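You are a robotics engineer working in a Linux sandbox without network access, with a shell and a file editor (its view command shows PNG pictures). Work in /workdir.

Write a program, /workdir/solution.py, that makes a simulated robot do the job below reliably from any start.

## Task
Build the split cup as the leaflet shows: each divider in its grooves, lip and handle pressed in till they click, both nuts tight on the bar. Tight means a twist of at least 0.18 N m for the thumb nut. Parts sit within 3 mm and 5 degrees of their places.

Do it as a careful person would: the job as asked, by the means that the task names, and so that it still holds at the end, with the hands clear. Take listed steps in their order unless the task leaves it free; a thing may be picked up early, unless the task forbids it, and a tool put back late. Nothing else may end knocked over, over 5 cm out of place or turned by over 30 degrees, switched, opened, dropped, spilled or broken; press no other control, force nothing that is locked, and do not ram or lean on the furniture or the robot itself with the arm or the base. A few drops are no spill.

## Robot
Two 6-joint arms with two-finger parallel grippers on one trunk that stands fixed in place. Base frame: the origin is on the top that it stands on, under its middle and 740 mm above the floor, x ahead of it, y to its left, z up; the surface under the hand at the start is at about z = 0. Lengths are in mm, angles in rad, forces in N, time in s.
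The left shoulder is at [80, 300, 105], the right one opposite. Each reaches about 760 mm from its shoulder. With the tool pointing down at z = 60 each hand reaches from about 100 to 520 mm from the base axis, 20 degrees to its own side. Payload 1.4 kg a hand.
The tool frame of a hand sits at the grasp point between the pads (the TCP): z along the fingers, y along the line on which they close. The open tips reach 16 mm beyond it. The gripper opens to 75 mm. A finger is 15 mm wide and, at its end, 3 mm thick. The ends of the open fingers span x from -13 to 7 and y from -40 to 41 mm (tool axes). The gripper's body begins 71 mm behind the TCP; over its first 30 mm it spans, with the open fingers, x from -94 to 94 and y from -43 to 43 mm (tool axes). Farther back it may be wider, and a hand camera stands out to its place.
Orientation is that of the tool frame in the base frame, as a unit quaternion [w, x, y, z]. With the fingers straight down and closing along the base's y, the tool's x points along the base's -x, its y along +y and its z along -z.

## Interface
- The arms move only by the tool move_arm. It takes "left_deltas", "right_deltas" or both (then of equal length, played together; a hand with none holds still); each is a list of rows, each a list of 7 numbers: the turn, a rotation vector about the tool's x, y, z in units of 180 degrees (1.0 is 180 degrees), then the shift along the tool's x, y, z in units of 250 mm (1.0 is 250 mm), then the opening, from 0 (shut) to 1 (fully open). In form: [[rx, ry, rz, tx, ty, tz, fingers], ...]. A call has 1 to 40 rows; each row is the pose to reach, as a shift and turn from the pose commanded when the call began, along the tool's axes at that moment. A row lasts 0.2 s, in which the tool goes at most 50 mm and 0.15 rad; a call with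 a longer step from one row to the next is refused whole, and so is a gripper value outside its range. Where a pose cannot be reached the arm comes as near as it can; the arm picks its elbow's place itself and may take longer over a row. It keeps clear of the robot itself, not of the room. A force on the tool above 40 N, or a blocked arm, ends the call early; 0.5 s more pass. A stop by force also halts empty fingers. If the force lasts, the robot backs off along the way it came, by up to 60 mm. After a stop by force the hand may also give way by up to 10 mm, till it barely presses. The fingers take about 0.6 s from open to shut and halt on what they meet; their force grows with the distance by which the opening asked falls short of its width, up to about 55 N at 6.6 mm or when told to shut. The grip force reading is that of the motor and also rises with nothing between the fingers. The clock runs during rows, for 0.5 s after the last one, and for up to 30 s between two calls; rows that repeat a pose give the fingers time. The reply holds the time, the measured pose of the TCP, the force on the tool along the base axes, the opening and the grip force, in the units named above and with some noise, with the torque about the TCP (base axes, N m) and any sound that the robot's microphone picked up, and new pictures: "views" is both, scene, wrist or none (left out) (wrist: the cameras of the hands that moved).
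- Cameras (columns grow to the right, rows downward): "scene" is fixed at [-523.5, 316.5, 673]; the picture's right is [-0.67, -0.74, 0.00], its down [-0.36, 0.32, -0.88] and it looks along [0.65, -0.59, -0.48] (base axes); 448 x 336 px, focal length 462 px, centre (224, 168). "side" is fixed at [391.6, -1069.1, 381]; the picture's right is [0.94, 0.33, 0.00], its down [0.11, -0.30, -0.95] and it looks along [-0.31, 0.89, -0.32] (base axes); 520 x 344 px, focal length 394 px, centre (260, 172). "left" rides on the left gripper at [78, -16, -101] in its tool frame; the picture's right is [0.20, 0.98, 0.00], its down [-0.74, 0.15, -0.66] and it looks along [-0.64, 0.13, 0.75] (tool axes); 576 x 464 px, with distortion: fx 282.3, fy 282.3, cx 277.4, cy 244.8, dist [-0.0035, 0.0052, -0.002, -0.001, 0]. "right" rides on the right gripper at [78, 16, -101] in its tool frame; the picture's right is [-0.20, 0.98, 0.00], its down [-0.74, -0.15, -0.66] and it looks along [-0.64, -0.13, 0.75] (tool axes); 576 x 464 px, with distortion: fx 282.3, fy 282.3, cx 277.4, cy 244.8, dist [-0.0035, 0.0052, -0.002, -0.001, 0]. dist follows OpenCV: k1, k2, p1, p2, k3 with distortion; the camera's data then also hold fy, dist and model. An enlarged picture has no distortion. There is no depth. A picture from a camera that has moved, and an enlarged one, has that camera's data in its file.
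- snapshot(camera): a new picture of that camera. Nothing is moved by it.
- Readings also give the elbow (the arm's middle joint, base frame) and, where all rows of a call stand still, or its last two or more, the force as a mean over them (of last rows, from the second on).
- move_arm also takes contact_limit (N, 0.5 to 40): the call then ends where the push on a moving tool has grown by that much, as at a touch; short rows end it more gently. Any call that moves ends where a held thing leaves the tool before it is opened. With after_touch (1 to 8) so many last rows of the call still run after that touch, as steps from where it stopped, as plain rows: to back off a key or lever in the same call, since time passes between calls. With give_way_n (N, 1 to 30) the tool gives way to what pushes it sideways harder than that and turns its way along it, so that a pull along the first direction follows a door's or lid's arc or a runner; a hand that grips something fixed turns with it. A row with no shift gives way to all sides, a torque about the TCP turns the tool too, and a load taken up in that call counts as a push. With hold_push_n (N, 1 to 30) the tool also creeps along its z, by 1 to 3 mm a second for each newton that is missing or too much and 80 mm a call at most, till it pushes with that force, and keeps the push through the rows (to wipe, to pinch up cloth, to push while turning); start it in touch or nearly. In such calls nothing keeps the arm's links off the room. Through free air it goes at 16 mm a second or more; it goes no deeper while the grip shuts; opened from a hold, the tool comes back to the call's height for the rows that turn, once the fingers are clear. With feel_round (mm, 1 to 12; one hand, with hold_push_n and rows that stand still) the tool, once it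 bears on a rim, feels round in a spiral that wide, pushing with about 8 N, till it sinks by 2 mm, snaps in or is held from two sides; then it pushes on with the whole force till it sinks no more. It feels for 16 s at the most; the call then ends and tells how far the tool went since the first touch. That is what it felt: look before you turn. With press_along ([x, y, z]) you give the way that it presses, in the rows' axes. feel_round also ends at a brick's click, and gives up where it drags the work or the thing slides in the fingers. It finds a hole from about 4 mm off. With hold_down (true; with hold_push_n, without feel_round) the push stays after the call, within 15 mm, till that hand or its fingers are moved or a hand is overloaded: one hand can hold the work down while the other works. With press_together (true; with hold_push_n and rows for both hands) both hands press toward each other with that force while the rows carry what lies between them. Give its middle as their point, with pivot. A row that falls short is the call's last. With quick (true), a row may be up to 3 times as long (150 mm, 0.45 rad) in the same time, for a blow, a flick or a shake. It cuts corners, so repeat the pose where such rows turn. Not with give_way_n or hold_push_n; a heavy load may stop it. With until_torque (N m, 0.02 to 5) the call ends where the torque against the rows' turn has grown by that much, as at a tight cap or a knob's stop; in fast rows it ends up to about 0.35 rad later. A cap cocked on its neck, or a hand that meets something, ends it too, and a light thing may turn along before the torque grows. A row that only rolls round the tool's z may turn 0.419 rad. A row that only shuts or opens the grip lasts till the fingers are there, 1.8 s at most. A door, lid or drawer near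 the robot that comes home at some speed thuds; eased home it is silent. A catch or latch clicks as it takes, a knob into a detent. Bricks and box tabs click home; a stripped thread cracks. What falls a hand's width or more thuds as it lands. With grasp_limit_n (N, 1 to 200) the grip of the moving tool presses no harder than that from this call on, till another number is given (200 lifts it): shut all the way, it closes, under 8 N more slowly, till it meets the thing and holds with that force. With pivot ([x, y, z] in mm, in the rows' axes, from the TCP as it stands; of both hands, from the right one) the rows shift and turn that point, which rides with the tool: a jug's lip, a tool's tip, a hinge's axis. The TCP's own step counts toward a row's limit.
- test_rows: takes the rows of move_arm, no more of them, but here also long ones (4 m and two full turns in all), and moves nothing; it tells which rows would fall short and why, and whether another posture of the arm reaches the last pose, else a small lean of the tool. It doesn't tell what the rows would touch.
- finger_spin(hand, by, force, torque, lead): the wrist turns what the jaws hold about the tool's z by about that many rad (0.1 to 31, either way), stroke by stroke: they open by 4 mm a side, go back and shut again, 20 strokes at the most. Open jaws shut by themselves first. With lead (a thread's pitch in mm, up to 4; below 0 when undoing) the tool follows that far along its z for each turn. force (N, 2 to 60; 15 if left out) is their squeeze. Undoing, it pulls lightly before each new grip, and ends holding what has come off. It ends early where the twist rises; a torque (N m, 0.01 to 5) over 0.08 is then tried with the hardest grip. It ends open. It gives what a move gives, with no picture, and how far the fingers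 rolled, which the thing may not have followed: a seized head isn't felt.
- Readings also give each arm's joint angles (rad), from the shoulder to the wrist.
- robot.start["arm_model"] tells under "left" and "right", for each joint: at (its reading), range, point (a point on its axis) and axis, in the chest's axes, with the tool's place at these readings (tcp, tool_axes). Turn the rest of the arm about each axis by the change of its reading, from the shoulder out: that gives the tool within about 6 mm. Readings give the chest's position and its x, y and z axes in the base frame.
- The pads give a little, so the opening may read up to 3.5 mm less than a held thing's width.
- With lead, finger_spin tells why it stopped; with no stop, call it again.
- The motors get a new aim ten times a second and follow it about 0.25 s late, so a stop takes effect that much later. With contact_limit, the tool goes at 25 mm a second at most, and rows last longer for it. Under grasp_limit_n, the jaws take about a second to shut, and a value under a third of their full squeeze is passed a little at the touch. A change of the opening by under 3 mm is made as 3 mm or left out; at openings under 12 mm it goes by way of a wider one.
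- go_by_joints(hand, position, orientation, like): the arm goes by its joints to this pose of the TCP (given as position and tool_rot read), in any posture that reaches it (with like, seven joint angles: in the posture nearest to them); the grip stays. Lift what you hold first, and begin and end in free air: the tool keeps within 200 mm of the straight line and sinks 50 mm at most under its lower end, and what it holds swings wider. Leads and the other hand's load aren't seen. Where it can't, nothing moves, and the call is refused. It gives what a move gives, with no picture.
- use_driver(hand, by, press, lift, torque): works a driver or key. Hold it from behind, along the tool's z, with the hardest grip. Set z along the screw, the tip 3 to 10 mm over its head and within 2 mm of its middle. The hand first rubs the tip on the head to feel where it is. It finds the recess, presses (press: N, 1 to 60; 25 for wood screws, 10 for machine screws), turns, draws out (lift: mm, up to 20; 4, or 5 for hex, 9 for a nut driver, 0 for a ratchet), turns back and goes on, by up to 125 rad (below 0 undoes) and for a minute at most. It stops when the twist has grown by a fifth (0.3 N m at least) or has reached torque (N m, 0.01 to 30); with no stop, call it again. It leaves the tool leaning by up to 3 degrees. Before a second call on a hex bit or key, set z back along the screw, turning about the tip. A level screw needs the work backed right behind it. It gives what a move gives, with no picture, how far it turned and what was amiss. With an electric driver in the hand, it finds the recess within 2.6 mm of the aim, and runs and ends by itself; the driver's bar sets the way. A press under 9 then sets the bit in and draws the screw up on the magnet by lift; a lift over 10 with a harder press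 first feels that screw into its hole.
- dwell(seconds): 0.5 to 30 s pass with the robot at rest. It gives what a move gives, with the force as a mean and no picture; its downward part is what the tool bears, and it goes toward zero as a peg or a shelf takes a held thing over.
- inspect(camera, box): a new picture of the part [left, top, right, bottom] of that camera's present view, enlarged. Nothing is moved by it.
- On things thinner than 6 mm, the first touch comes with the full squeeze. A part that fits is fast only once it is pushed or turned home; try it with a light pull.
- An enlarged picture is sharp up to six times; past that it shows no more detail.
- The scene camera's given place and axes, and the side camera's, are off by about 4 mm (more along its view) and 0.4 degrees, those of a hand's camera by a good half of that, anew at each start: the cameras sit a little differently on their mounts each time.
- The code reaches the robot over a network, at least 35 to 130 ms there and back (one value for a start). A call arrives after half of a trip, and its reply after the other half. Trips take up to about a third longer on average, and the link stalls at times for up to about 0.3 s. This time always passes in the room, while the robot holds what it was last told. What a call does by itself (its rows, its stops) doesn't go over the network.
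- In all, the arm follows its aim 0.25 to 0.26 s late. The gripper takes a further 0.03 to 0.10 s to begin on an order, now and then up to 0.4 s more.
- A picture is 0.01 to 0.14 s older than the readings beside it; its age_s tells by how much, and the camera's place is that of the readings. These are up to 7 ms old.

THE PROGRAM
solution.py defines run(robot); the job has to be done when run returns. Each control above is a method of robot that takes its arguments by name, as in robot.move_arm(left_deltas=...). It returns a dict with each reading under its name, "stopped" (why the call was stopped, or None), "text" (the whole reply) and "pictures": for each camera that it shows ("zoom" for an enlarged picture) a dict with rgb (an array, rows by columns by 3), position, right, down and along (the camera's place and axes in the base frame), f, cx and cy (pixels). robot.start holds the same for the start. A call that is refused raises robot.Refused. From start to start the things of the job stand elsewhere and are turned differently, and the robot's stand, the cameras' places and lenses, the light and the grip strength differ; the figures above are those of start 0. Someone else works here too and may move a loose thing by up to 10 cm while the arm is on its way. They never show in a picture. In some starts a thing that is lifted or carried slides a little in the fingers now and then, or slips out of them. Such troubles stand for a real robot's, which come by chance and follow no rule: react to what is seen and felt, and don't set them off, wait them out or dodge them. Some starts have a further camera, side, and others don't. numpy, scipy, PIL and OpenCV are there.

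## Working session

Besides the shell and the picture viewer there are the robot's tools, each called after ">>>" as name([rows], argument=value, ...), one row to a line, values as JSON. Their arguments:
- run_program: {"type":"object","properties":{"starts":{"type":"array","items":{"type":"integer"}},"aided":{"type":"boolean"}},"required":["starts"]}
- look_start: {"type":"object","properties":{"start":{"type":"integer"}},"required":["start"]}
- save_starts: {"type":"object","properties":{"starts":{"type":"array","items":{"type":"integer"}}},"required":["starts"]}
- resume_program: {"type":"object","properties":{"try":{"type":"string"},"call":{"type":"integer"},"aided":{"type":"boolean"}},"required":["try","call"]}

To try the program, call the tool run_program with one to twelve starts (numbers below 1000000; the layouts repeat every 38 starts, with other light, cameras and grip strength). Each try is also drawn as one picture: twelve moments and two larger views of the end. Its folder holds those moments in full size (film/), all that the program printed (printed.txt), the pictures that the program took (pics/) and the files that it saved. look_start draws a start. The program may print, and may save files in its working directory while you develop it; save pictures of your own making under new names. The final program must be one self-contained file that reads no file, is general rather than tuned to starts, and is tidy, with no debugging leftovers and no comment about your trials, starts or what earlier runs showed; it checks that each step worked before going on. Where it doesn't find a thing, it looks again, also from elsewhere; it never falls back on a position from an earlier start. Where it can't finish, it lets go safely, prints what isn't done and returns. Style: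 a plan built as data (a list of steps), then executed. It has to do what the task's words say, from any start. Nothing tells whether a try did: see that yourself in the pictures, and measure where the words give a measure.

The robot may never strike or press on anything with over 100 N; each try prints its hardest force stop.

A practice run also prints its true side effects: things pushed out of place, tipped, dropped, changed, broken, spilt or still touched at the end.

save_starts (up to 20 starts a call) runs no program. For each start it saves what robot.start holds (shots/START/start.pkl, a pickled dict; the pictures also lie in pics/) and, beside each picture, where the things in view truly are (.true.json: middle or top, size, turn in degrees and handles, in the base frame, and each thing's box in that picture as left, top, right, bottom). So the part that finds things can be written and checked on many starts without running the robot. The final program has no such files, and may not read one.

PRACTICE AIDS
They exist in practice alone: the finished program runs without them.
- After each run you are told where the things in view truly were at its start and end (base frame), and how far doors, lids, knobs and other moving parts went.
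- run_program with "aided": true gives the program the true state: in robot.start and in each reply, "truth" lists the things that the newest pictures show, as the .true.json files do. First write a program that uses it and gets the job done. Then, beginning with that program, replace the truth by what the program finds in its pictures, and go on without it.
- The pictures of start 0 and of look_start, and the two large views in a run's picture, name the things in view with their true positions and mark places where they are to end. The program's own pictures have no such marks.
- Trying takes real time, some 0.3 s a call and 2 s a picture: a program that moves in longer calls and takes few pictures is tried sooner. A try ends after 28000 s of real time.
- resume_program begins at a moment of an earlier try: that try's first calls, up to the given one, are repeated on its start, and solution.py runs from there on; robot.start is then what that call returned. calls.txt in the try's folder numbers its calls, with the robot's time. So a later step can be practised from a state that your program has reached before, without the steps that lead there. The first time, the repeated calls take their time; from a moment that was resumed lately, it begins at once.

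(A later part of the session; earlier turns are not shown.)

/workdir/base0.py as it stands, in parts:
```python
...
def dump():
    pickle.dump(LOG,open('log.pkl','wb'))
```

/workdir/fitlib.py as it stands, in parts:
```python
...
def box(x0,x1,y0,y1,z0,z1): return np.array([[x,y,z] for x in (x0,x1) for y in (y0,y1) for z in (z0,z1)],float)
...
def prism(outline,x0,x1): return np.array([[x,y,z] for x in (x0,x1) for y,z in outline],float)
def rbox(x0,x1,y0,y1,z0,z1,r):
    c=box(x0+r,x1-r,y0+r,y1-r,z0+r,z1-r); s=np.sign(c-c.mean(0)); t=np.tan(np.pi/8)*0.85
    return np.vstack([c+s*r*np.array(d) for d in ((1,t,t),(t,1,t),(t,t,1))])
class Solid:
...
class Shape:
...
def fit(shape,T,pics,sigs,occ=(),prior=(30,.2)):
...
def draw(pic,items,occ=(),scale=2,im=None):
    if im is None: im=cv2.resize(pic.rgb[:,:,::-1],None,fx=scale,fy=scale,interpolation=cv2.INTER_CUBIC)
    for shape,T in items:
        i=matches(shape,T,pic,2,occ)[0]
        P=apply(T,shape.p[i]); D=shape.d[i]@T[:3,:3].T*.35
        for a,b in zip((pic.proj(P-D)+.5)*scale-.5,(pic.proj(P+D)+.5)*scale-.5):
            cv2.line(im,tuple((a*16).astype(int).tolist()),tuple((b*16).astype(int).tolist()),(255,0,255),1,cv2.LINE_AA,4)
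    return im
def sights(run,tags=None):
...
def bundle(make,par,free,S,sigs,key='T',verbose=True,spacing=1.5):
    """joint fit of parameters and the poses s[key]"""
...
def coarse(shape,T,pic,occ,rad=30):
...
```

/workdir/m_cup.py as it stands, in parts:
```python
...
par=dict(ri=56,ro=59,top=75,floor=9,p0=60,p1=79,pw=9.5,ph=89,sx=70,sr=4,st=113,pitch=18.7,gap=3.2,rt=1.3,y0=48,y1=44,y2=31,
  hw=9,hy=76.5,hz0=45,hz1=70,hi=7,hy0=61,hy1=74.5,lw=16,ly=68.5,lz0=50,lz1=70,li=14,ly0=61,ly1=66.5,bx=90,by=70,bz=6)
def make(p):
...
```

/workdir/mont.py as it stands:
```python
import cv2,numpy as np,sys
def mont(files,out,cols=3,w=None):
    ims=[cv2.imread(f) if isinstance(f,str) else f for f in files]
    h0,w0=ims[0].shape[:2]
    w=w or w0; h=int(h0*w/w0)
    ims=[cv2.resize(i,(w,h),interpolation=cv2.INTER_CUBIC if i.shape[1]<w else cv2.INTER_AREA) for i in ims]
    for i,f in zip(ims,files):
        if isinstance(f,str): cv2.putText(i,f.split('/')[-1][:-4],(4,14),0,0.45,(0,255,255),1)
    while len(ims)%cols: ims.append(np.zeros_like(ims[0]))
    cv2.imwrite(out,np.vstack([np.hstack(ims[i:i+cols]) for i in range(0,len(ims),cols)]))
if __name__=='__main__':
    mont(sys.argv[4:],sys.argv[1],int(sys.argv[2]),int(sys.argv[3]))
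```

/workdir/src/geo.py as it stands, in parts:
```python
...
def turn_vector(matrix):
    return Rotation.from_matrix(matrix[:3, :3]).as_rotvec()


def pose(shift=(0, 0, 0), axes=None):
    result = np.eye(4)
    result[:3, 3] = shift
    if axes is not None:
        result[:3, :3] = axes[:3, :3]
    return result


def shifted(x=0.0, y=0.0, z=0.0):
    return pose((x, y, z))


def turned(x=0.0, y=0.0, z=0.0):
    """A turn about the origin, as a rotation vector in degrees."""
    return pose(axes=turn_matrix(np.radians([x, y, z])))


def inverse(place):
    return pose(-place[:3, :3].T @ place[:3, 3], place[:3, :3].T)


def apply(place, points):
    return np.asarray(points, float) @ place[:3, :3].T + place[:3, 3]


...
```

View /workdir/pics/a.png

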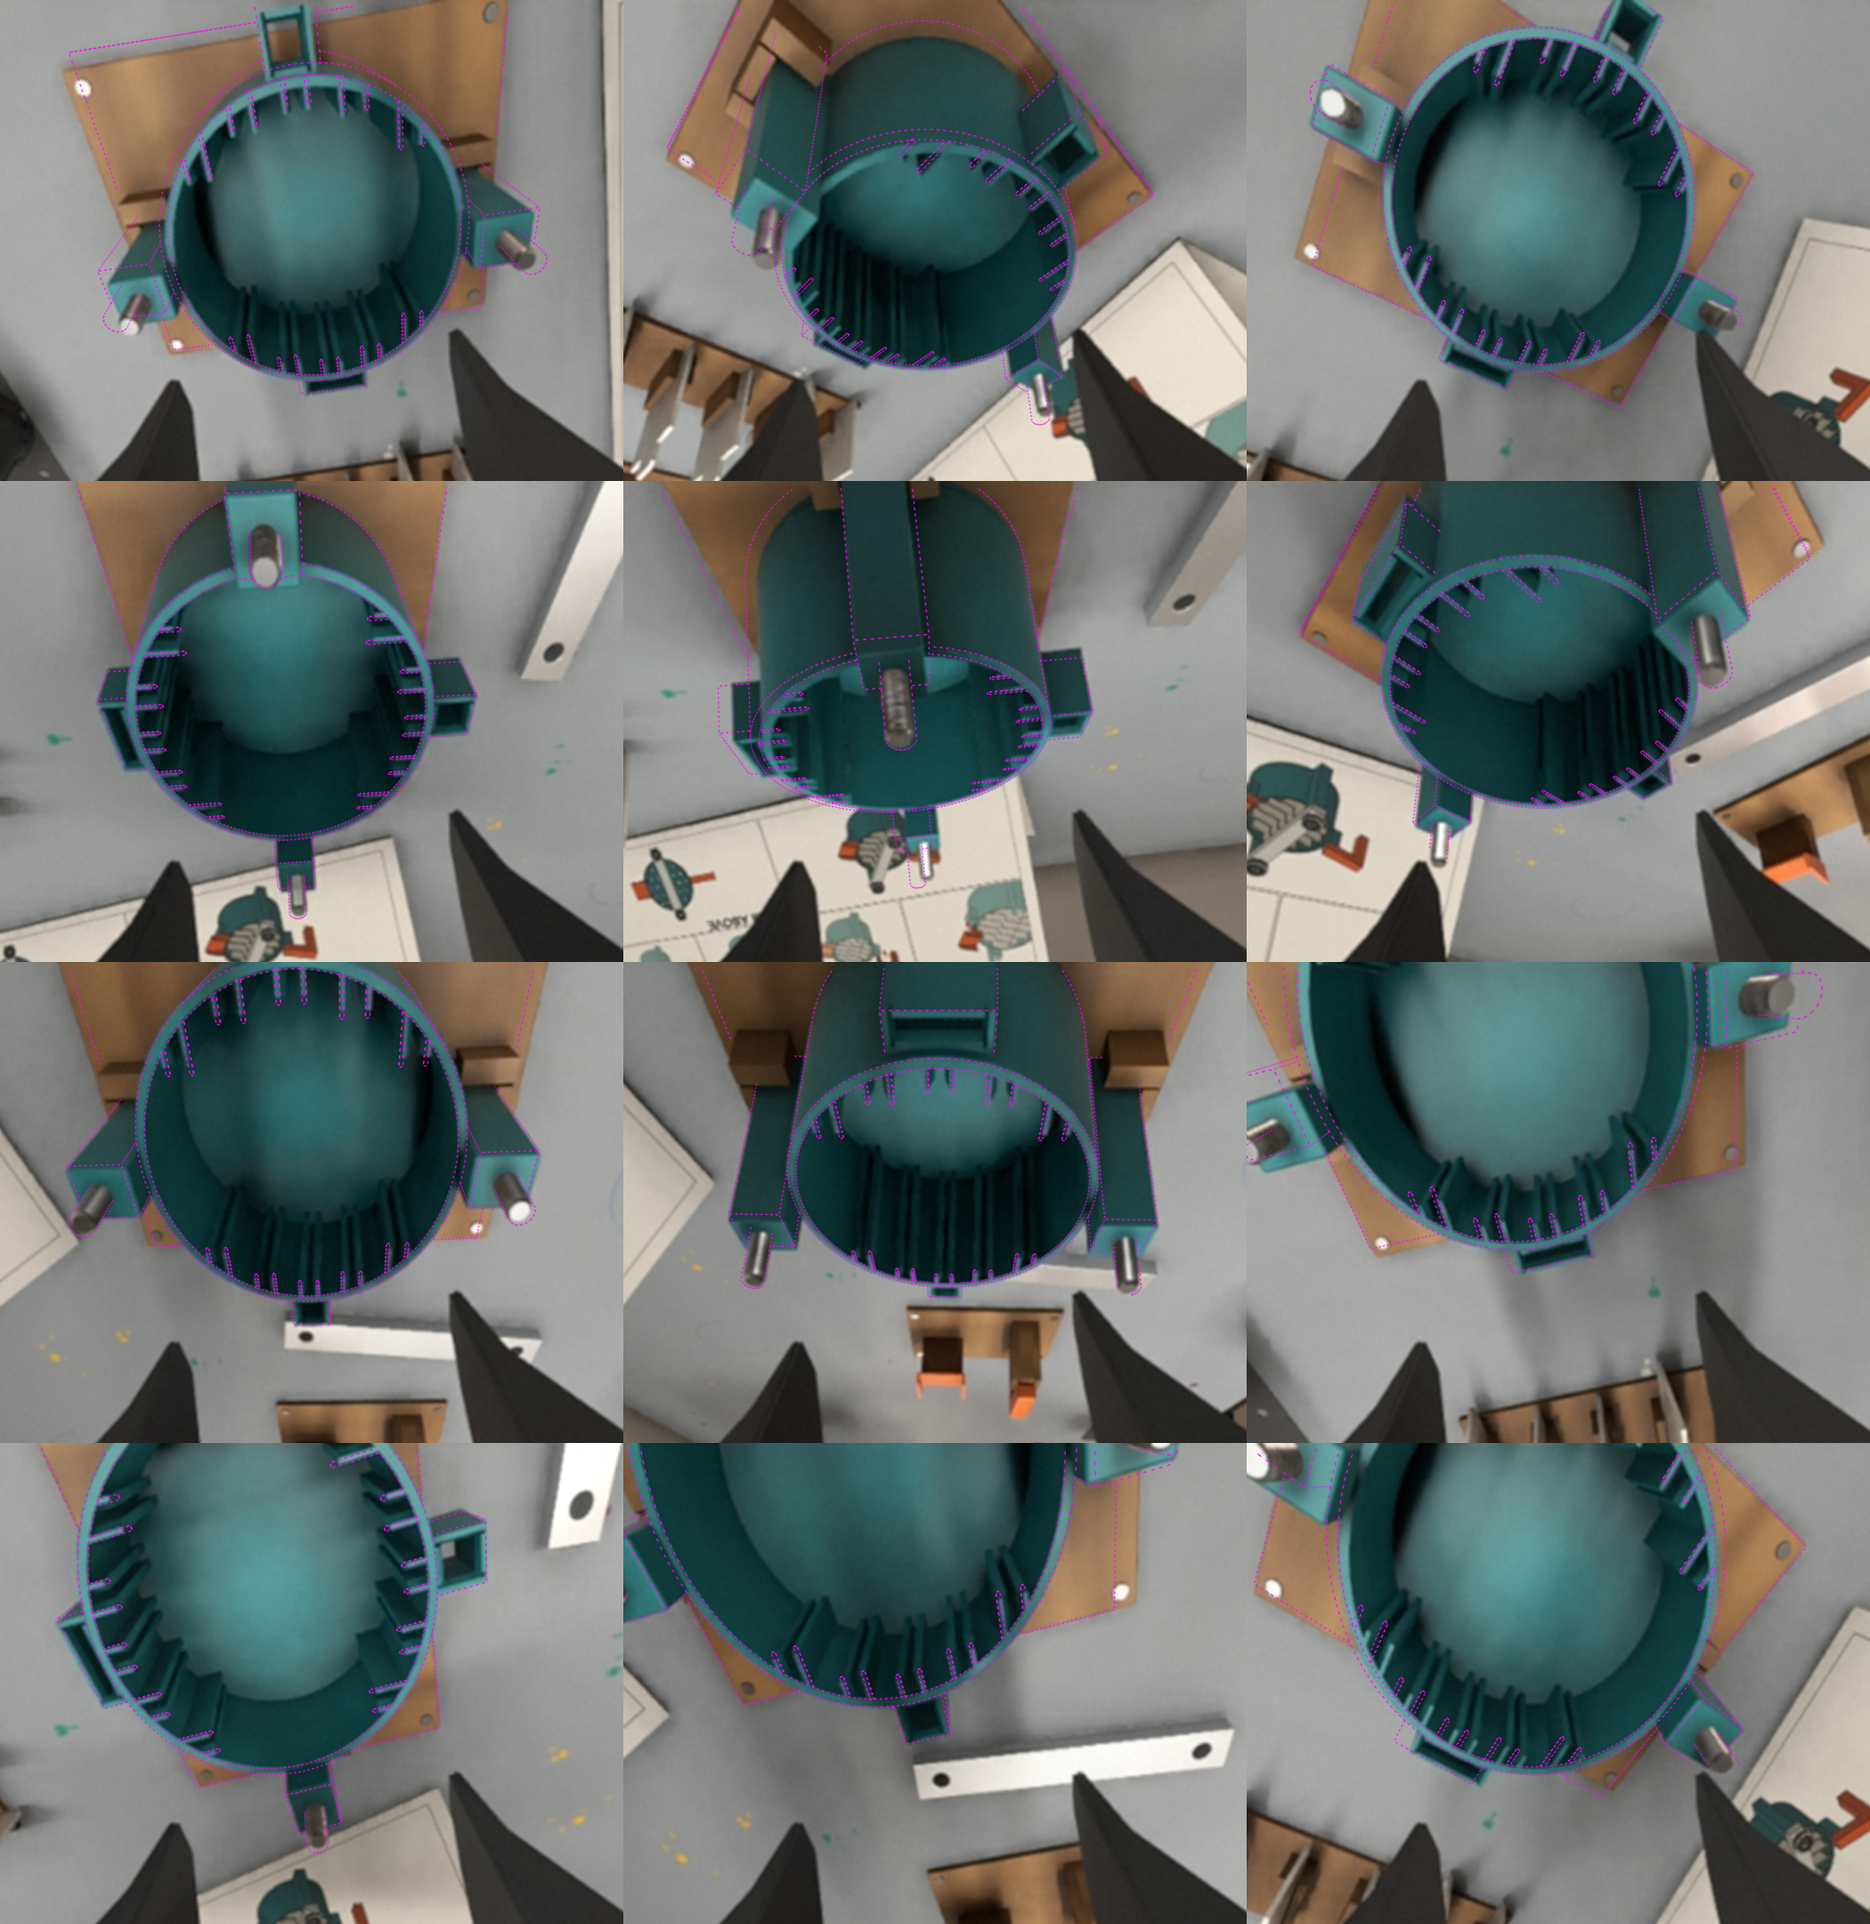

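```bash
cd /workdir; cat > m_cup2.py <<'E'
from m_cup import *
S=sights('006_start3',['cup'])+sights('005_start3')
par.update(bx=95,top=76)
sh=Shape(make(par)); W=shifted(295,-200,0); rng=np.random.default_rng(0)
def multi(s,sh,n=8):
    best=None
    for k in range(n):
        T=s.get('T') if k==0 and 'T' in s else coarse(sh,shifted(0,0,rng.normal()*5)@inverse(s['cam'])@W@shifted(z=60)@turned(*rng.normal(size=3)*2)@shifted(z=-60),s['pics'][0],s['occ'])
        r=fit(sh,T,s['pics'][:1],[4,3,2,1.5,1],s['occ'])
        if best is None or r[1]>best[1]: best=r
    s['T']=best[0]; return best[1]
free=[k for k in par if k not in ('p1','floor','hi','hy0','hy1','li','ly0','ly1','bz')]
for rep in range(2):
    print(np.array([multi(s,sh) for s in S]))
    sh=bundle(make,par,free,S,[2,1.5,1,1,.7,.7,.5,.5,.3,.3])
ims=[]
for s in S:
    T=s['T']; E=inverse(s['tool'])@W@inverse(T)@inverse(s['cam'])@s['tool']
    print(fit(sh,T,s['pics'],[.5],s['occ'])[1:],E[:3,3],np.degrees(turn_vector(E)), s['tool'][:3,:3]@E[:3,3],s['tool'][:3,:3]@np.degrees(turn_vector(E)))
    ims+=[draw(p,[(sh,T)],s['occ']) for p in s['pics']]
mont([ims[i] for i in (4,5,6,9,10,19)],'pics/a.png',2,960)
pickle.dump((par,[s['T'] for s in S]),open('cup.pkl','wb'))
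E
time python3 m_cup2.py
```

```text
[0.31 0.39 0.69 0.6  0.53 0.53 0.59 0.52 0.61 0.63 0.69 0.71]
med 0.127 {'ri': 56.12, 'ro': 59.03, 'top': 76.53, 'p0': 58.12, 'pw': 8.83, 'ph': 92.62, 'sx': 69.44, 'sr': 4.02, 'st': 112.85, 'pitch': 19.12, 'gap': 3.21, 'rt': 1.36, 'y0': 49.48, 'y1': 45.67, 'y2': 33.33, 'hw': 8.45, 'hy': 76.26, 'hz0': 42.39, 'hz1': 72.36, 'lw': 15.63, 'ly': 68.62, 'lz0': 46.53, 'lz1': 70.47, 'bx': 95.35, 'by': 70.22}
[0.79 0.67 0.84 0.75 0.61 0.73 0.82 0.67 0.87 0.85 0.92 0.91]
med 0.108 {'ri': 56.13, 'ro': 59.05, 'top': 76.63, 'p0': 58.27, 'pw': 8.83, 'ph': 92.73, 'sx': 69.44, 'sr': 4.03, 'st': 112.84, 'pitch': 19.12, 'gap': 3.21, 'rt': 1.37, 'y0': 49.48, 'y1': 45.68, 'y2': 33.34, 'hw': 8.46, 'hy': 76.27, 'hz0': 42.48, 'hz1': 72.47, 'lw': 15.59, 'ly': 68.75, 'lz0': 46.56, 'lz1': 71.39, 'bx': 95.42, 'by': 70.28}
(np.float64(0.891900409706902), np.float64(0.1142730179098862)) [ 4.55 -0.32 -8.78] [-2.83  2.42  1.66] [-0.97  4.75  8.62] [ 2.72 -2.65 -1.51]
(np.float64(0.7885732730794061), np.float64(0.13545014909516706)) [ 9.   3.2 -8.8] [-3.2   1.04  2.64] [-7.44  9.54  4.72] [ 3.77 -1.48 -1.39]
(np.float64(0.9011673151750973), np.float64(0.1036609877840033)) [ 1.89  1.98 -6.89] [-4.03 -0.98  0.36] [0.72 0.81 7.33] [ 1.85 -3.45 -1.44]
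(np.float64(0.8280844757317525), np.float64(0.1293608770353176)) [ 3.92  7.09 -7.29] [-2.74 -2.43  1.81] [-6.53  6.17  6.16] [ 3.45 -1.85 -1.17]
(np.float64(0.7693767795001581), np.float64(0.17505282058617855)) [  4.59   9.58 -12.36] [-2.85 -1.41  2.29] [-12.26   8.63   6.41] [ 3.81 -0.92 -0.03]
(np.float64(0.8089430894308943), np.float64(0.14239679780034775)) [-2.01  7.93 -7.93] [ 0.38 -3.62  0.79] [-7.62  3.99  7.47] [ 2.99 -2.14 -0.59]
(np.float64(0.8587345801830482), np.float64(0.13662380774591767)) [-5.63  5.75 -3.81] [ 2.06 -3.23  1.53] [-6.72  4.29  3.97] [ 3.56 -1.35 -1.58]
(np.float64(0.803173403853419), np.float64(0.126959084302508)) [-2.94  2.67 -7.03] [ 3.17 -1.84 -0.08] [-3.17 -1.04  7.36] [ 2.43 -2.48 -1.17]
(np.float64(0.9129834254143646), np.float64(0.0691615688524231)) [ 1.23  1.19 -8.34] [-3.3   2.13  1.54] [1.24 1.23 8.34] [ 2.13 -3.29 -1.55]
(np.float64(0.9153071850052066), np.float64(0.07752452880662693)) [ 3.29  4.63 -4.95] [-2.95 -2.37  1.71] [-3.28  4.64  4.95] [ 2.95 -2.39 -1.71]
(np.float64(0.9522292993630573), np.float64(0.05983711385943311)) [-5.79  8.43 -3.42] [ 0.9  -3.35  1.45] [-8.35  5.89  3.45] [ 3.33 -0.94 -1.47]
(np.float64(0.9319880418535127), np.float64(0.05917168847820453)) [ 3.95  2.29 -6.73] [-3.83 -0.39  1.3 ] [-1.18  4.42  6.73] [ 2.45 -2.97 -1.31]
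real	0m38.609s
user	0m38.267s
sys	0m3.682s
```

View /workdir/pics/a.png

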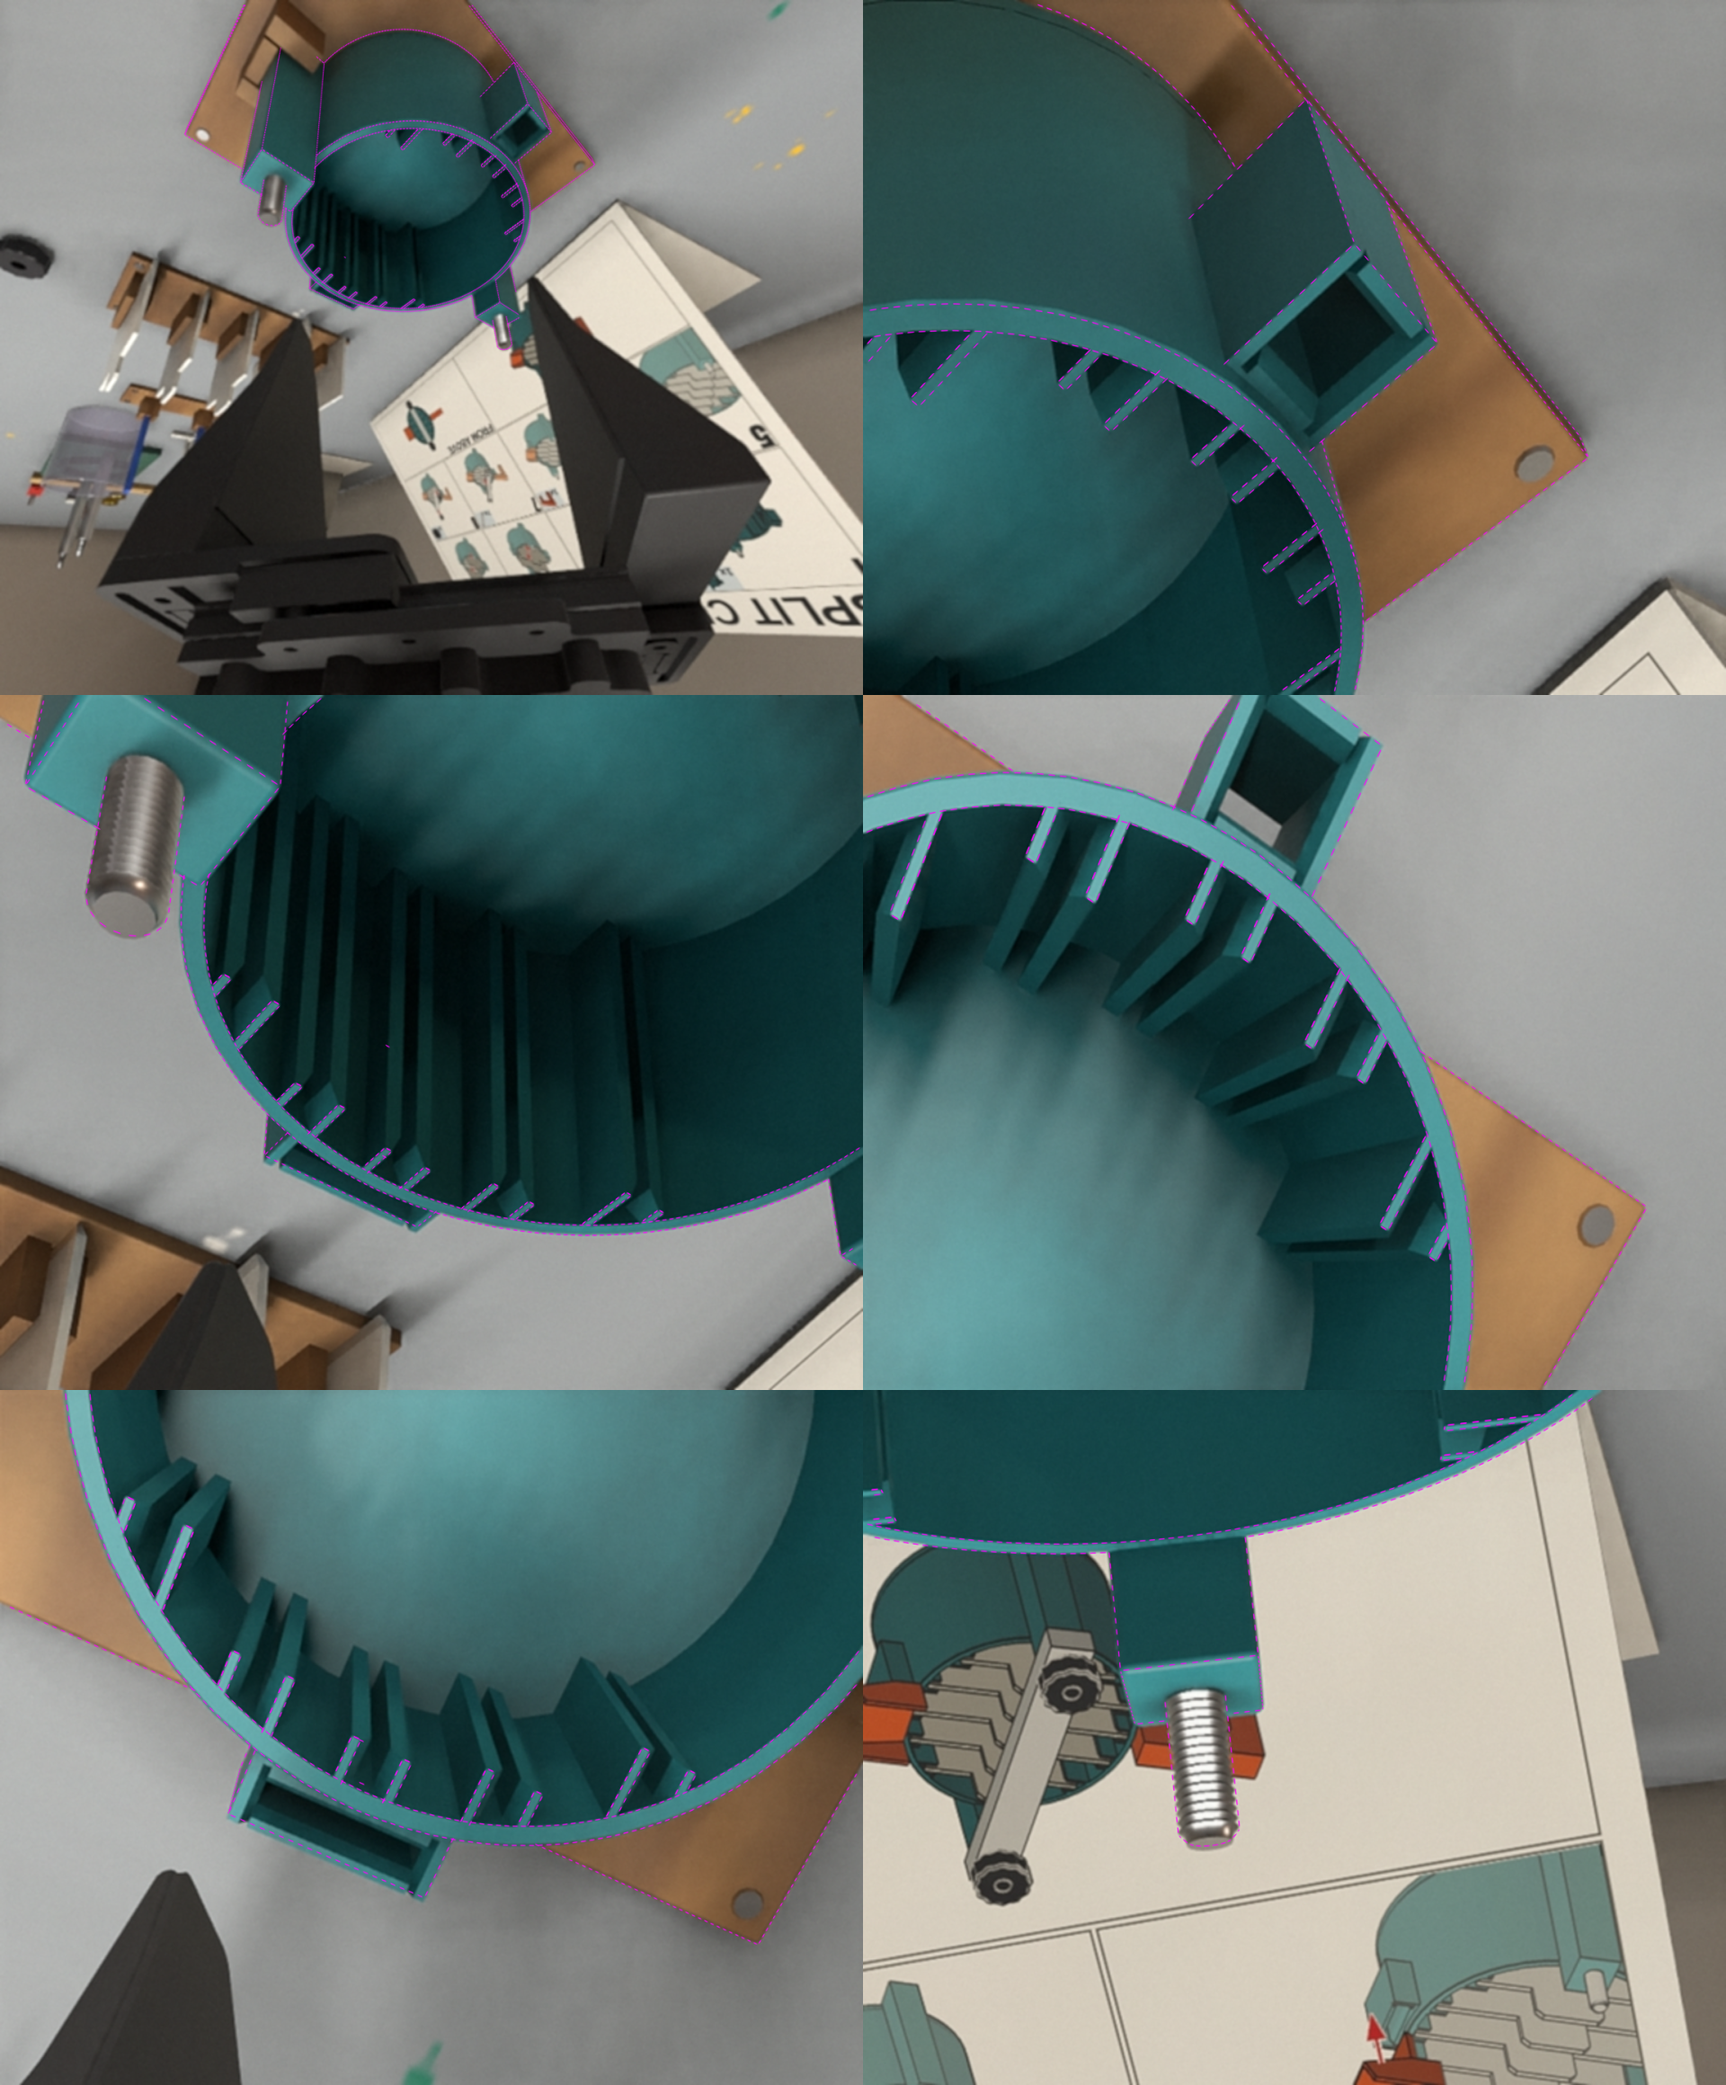

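```bash
cd /workdir; cat >> fitlib.py <<'E'
rng=np.random.default_rng(0)
def multi(s,sh,W,n=8,z=40,err=None,sigs=[4,3,2,1.5,1]):
    best=None
    if err is None: err=pose(s['tool'][:3,3]+[-3,4,6])@turned(3,-2,-1.4)@pose(-s['tool'][:3,3])
    for k in range(n):
        T=s.get('T') if k==0 and 'T' in s else coarse(sh,shifted(0,0,rng.normal()*4)@inverse(err@s['cam'])@W@shifted(z=z)@turned(*rng.normal(size=3)*1.2)@shifted(z=-z),s['pics'][0],s['occ'],20)
        r=fit(sh,T,s['pics'][:1],sigs,s['occ'])
        if best is None or r[1]>best[1]: best=r
    s['T']=best[0]; return best[1]
def report(S,sh,W):
    ims=[]
    for s in S:
        T=s['T']; E=inverse(s['tool'])@W@inverse(T)@inverse(s['cam'])@s['tool']
        print(np.array(fit(sh,T,s['pics'],[.5],s['occ'])[1:]), s['tool'][:3,:3]@E[:3,3],s['tool'][:3,:3]@np.degrees(turn_vector(E)))
        ims+=[draw(p,[(sh,T)],s['occ']) for p in s['pics']]
    return ims
E
cat > m_rack.py <<'E'
from fitlib import *
from mont import mont
par=dict(bx=95,by=35,ry=25,rz=24,r0=1.5,r1=6.5,t=1.2,w0=55.5,w1=51.5,w2=39,sh=66,tw=15,tc=3,cy=3,cz=6,
 x0=0,x1=0,x2=0,x3=0,x4=0,l0=1.2,l1=-1.2,l2=-1.2,l3=1.2,l4=-1.2,h=82)
def make(p):
    g=type('P',(),p); S=[Solid(box(-g.bx,g.bx,-g.by,g.by,0,6))]
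    for k,w in enumerate([g.w1,g.w2,g.w2,g.w0,g.w1]):
        x=(k-2)*40
        for s in (1,-1): S.append(Solid(box(x+s*g.r0,x+s*g.r1,-g.ry,g.ry,6,g.rz)))
        T=shifted(x+p[f'x{k}'],0,6)@turned(y=p[f'l{k}'])
        for o in ([(w-g.cy,0),(w,g.cz),(w,g.sh)],[(g.tw,g.sh-1),(g.tw,g.h-g.tc),(g.tw-g.tc,g.h)]):
            S.append(Solid(apply(T,prism(o+[(-y,z) for y,z in o],-g.t,g.t))))
    return S
if __name__=='__main__':
    S=sights('006_start3',['rack']); W=shifted(295,-425,0); sh=Shape(make(par))
    for rep in range(2):
        print(np.array([multi(s,sh,W) for s in S]))
        sh=bundle(make,par,list(par),S,[2,1.5,1,1,.7,.7,.5,.5,.3,.3])
    ims=report(S,sh,W)
    mont([ims[i] for i in (1,7,8,11,13,16)],'pics/a.png',2,860)
    pickle.dump((par,[s['T'] for s in S]),open('rack.pkl','wb'))
E
cat > m_stand.py <<'E'
from fitlib import *
from mont import mont
par=dict(bx0=-60,bx1=60,by0=-40,by1=45,hx=-34,hrx=-2.5,hry=1,hl=30,hw=8,hz1=73,hz0=57,hg=14,hb=11,hy=0,hr=3,
  lx=36,ly=-2,lrx=2,lry=1,lw=20.5,li=17.5,ay=18,az0=43,az1=57,by=-16,bz=60,cy=-18,cz=50,dy=4,dz=42,fz0=46,fz1=53,
  px=12,py0=-35,py1=-10,pz=52,qx=20,qy0=-3,qy1=15,qz=36)
def make(p):
    g=type('P',(),p); S=[Solid(box(g.bx0,g.bx1,g.by0,g.by1,0,6))]
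    T=shifted(g.hx,g.hy,42)@turned(g.hrx,g.hry)@shifted(z=-42)
    S.append(Solid(apply(T,rbox(-g.hl,g.hl,-g.hw,g.hw,g.hz0,g.hz1,g.hr)[:,[1,0,2]]),smooth=True))
    S.append(Solid(apply(T,rbox(g.hg,g.hl,-g.hw,g.hw,g.hb,g.hz1-1,g.hr)[:,[1,0,2]]),smooth=True))
    T=shifted(g.lx,g.ly,39)@turned(g.lrx,g.lry)@shifted(z=-39)
    for s in (1,-1): S.append(Solid(apply(T,prism([(g.ay,g.az0),(g.ay,g.az1),(g.by,g.bz),(g.cy,g.cz),(g.dy,g.dz)],s*g.li,s*g.lw))))
    S.append(Solid(apply(T,prism([(g.ay,g.az0),(g.ay,g.fz0),(g.cy,g.fz1),(g.cy,g.cz),(g.dy,g.dz)],-g.li-.5,g.li+.5))))
    S.append(Solid(box(-35-g.px,-35+g.px,g.py0,g.py1,6,g.pz)))
    S.append(Solid(box(35-g.qx,35+g.qx,g.qy0,g.qy1,6,g.qz)))
    return S
if __name__=='__main__':
    S=sights('006_start3',['stand']); W=shifted(265,50,0); sh=Shape(make(par))
    print(np.array([multi(s,sh,W) for s in S]))
    ims=report(S,sh,W)
    mont([ims[i][:500,250:850] for i in range(0,18,3)],'pics/b.png',3)
E
python3 m_rack.py & python3 m_stand.py; wait
```

```text
[0.53 0.44 0.36 0.37 0.39 0.46]
[0.58 0.21] [-0.92  6.01  4.49] [ 3.08  0.42 -1.54]
[0.42 0.42] [-9.66  5.44 -1.31] [ 4.83 -1.45 -1.05]
[0.37 0.47] [-9.68  0.06  1.41] [ 7.49  1.65 -0.31]
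[0.43 0.37] [-9.57  3.48  4.84] [ 3.1   1.08 -1.27]
[0.52 0.36] [-8.17  3.19  5.77] [ 3.48  0.73 -0.66]
[0.55 0.3 ] [-5.47  3.93  2.9 ] [ 3.38  0.71 -1.83]
[0.58 0.54 0.51 0.5  0.6  0.5  0.25]
med 0.107 {'bx': 94.0, 'by': 38.85, 'ry': 24.99, 'rz': 29.66, 'r0': 1.54, 'r1': 7.82, 't': 1.36, 'w0': 55.27, 'w1': 51.43, 'w2': 39.19, 'sh': 65.85, 'tw': 15.0, 'tc': 2.98, 'cy': 4.77, 'cz': 4.52, 'x0': -0.06, 'x1': -0.09, 'x2': -0.03, 'x3': 0.2, 'x4': 0.15, 'l0': 1.42, 'l1': -1.28, 'l2': -1.32, 'l3': 1.2, 'l4': -1.53, 'h': 81.89}
[0.8  0.81 0.69 0.75 0.73 0.68 0.29]
med 0.101 {'bx': 93.98, 'by': 38.88, 'ry': 24.97, 'rz': 29.73, 'r0': 1.36, 'r1': 7.8, 't': 1.36, 'w0': 55.25, 'w1': 51.42, 'w2': 39.19, 'sh': 65.97, 'tw': 14.99, 'tc': 2.97, 'cy': 7.92, 'cz': 4.86, 'x0': -0.02, 'x1': -0.08, 'x2': -0.02, 'x3': 0.14, 'x4': 0.08, 'l0': 1.39, 'l1': -1.3, 'l2': -1.34, 'l3': 1.22, 'l4': -1.5, 'h': 82.01}
[0.83 0.1 ] [0.3  3.11 2.93] [ 1.94 -3.88 -0.92]
[0.87 0.09] [ 0.1  -5.1   5.11] [ 0.2  -4.09 -1.25]
[0.78 0.07] [-1.88 -0.71  5.76] [ 1.37 -4.01 -0.67]
[0.63 0.14] [-3.2   1.59 -0.28] [ 2.4  -3.71 -1.5 ]
[0.82 0.06] [-2.65 -2.8   4.51] [ 0.86 -3.87 -0.87]
[0.76 0.08] [-3.84 -7.88  5.34] [-0.04 -3.65 -1.25]
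[0.41 0.35] [-5.5  -4.94  7.18] [-1.01 -3.31 -1.51]
```

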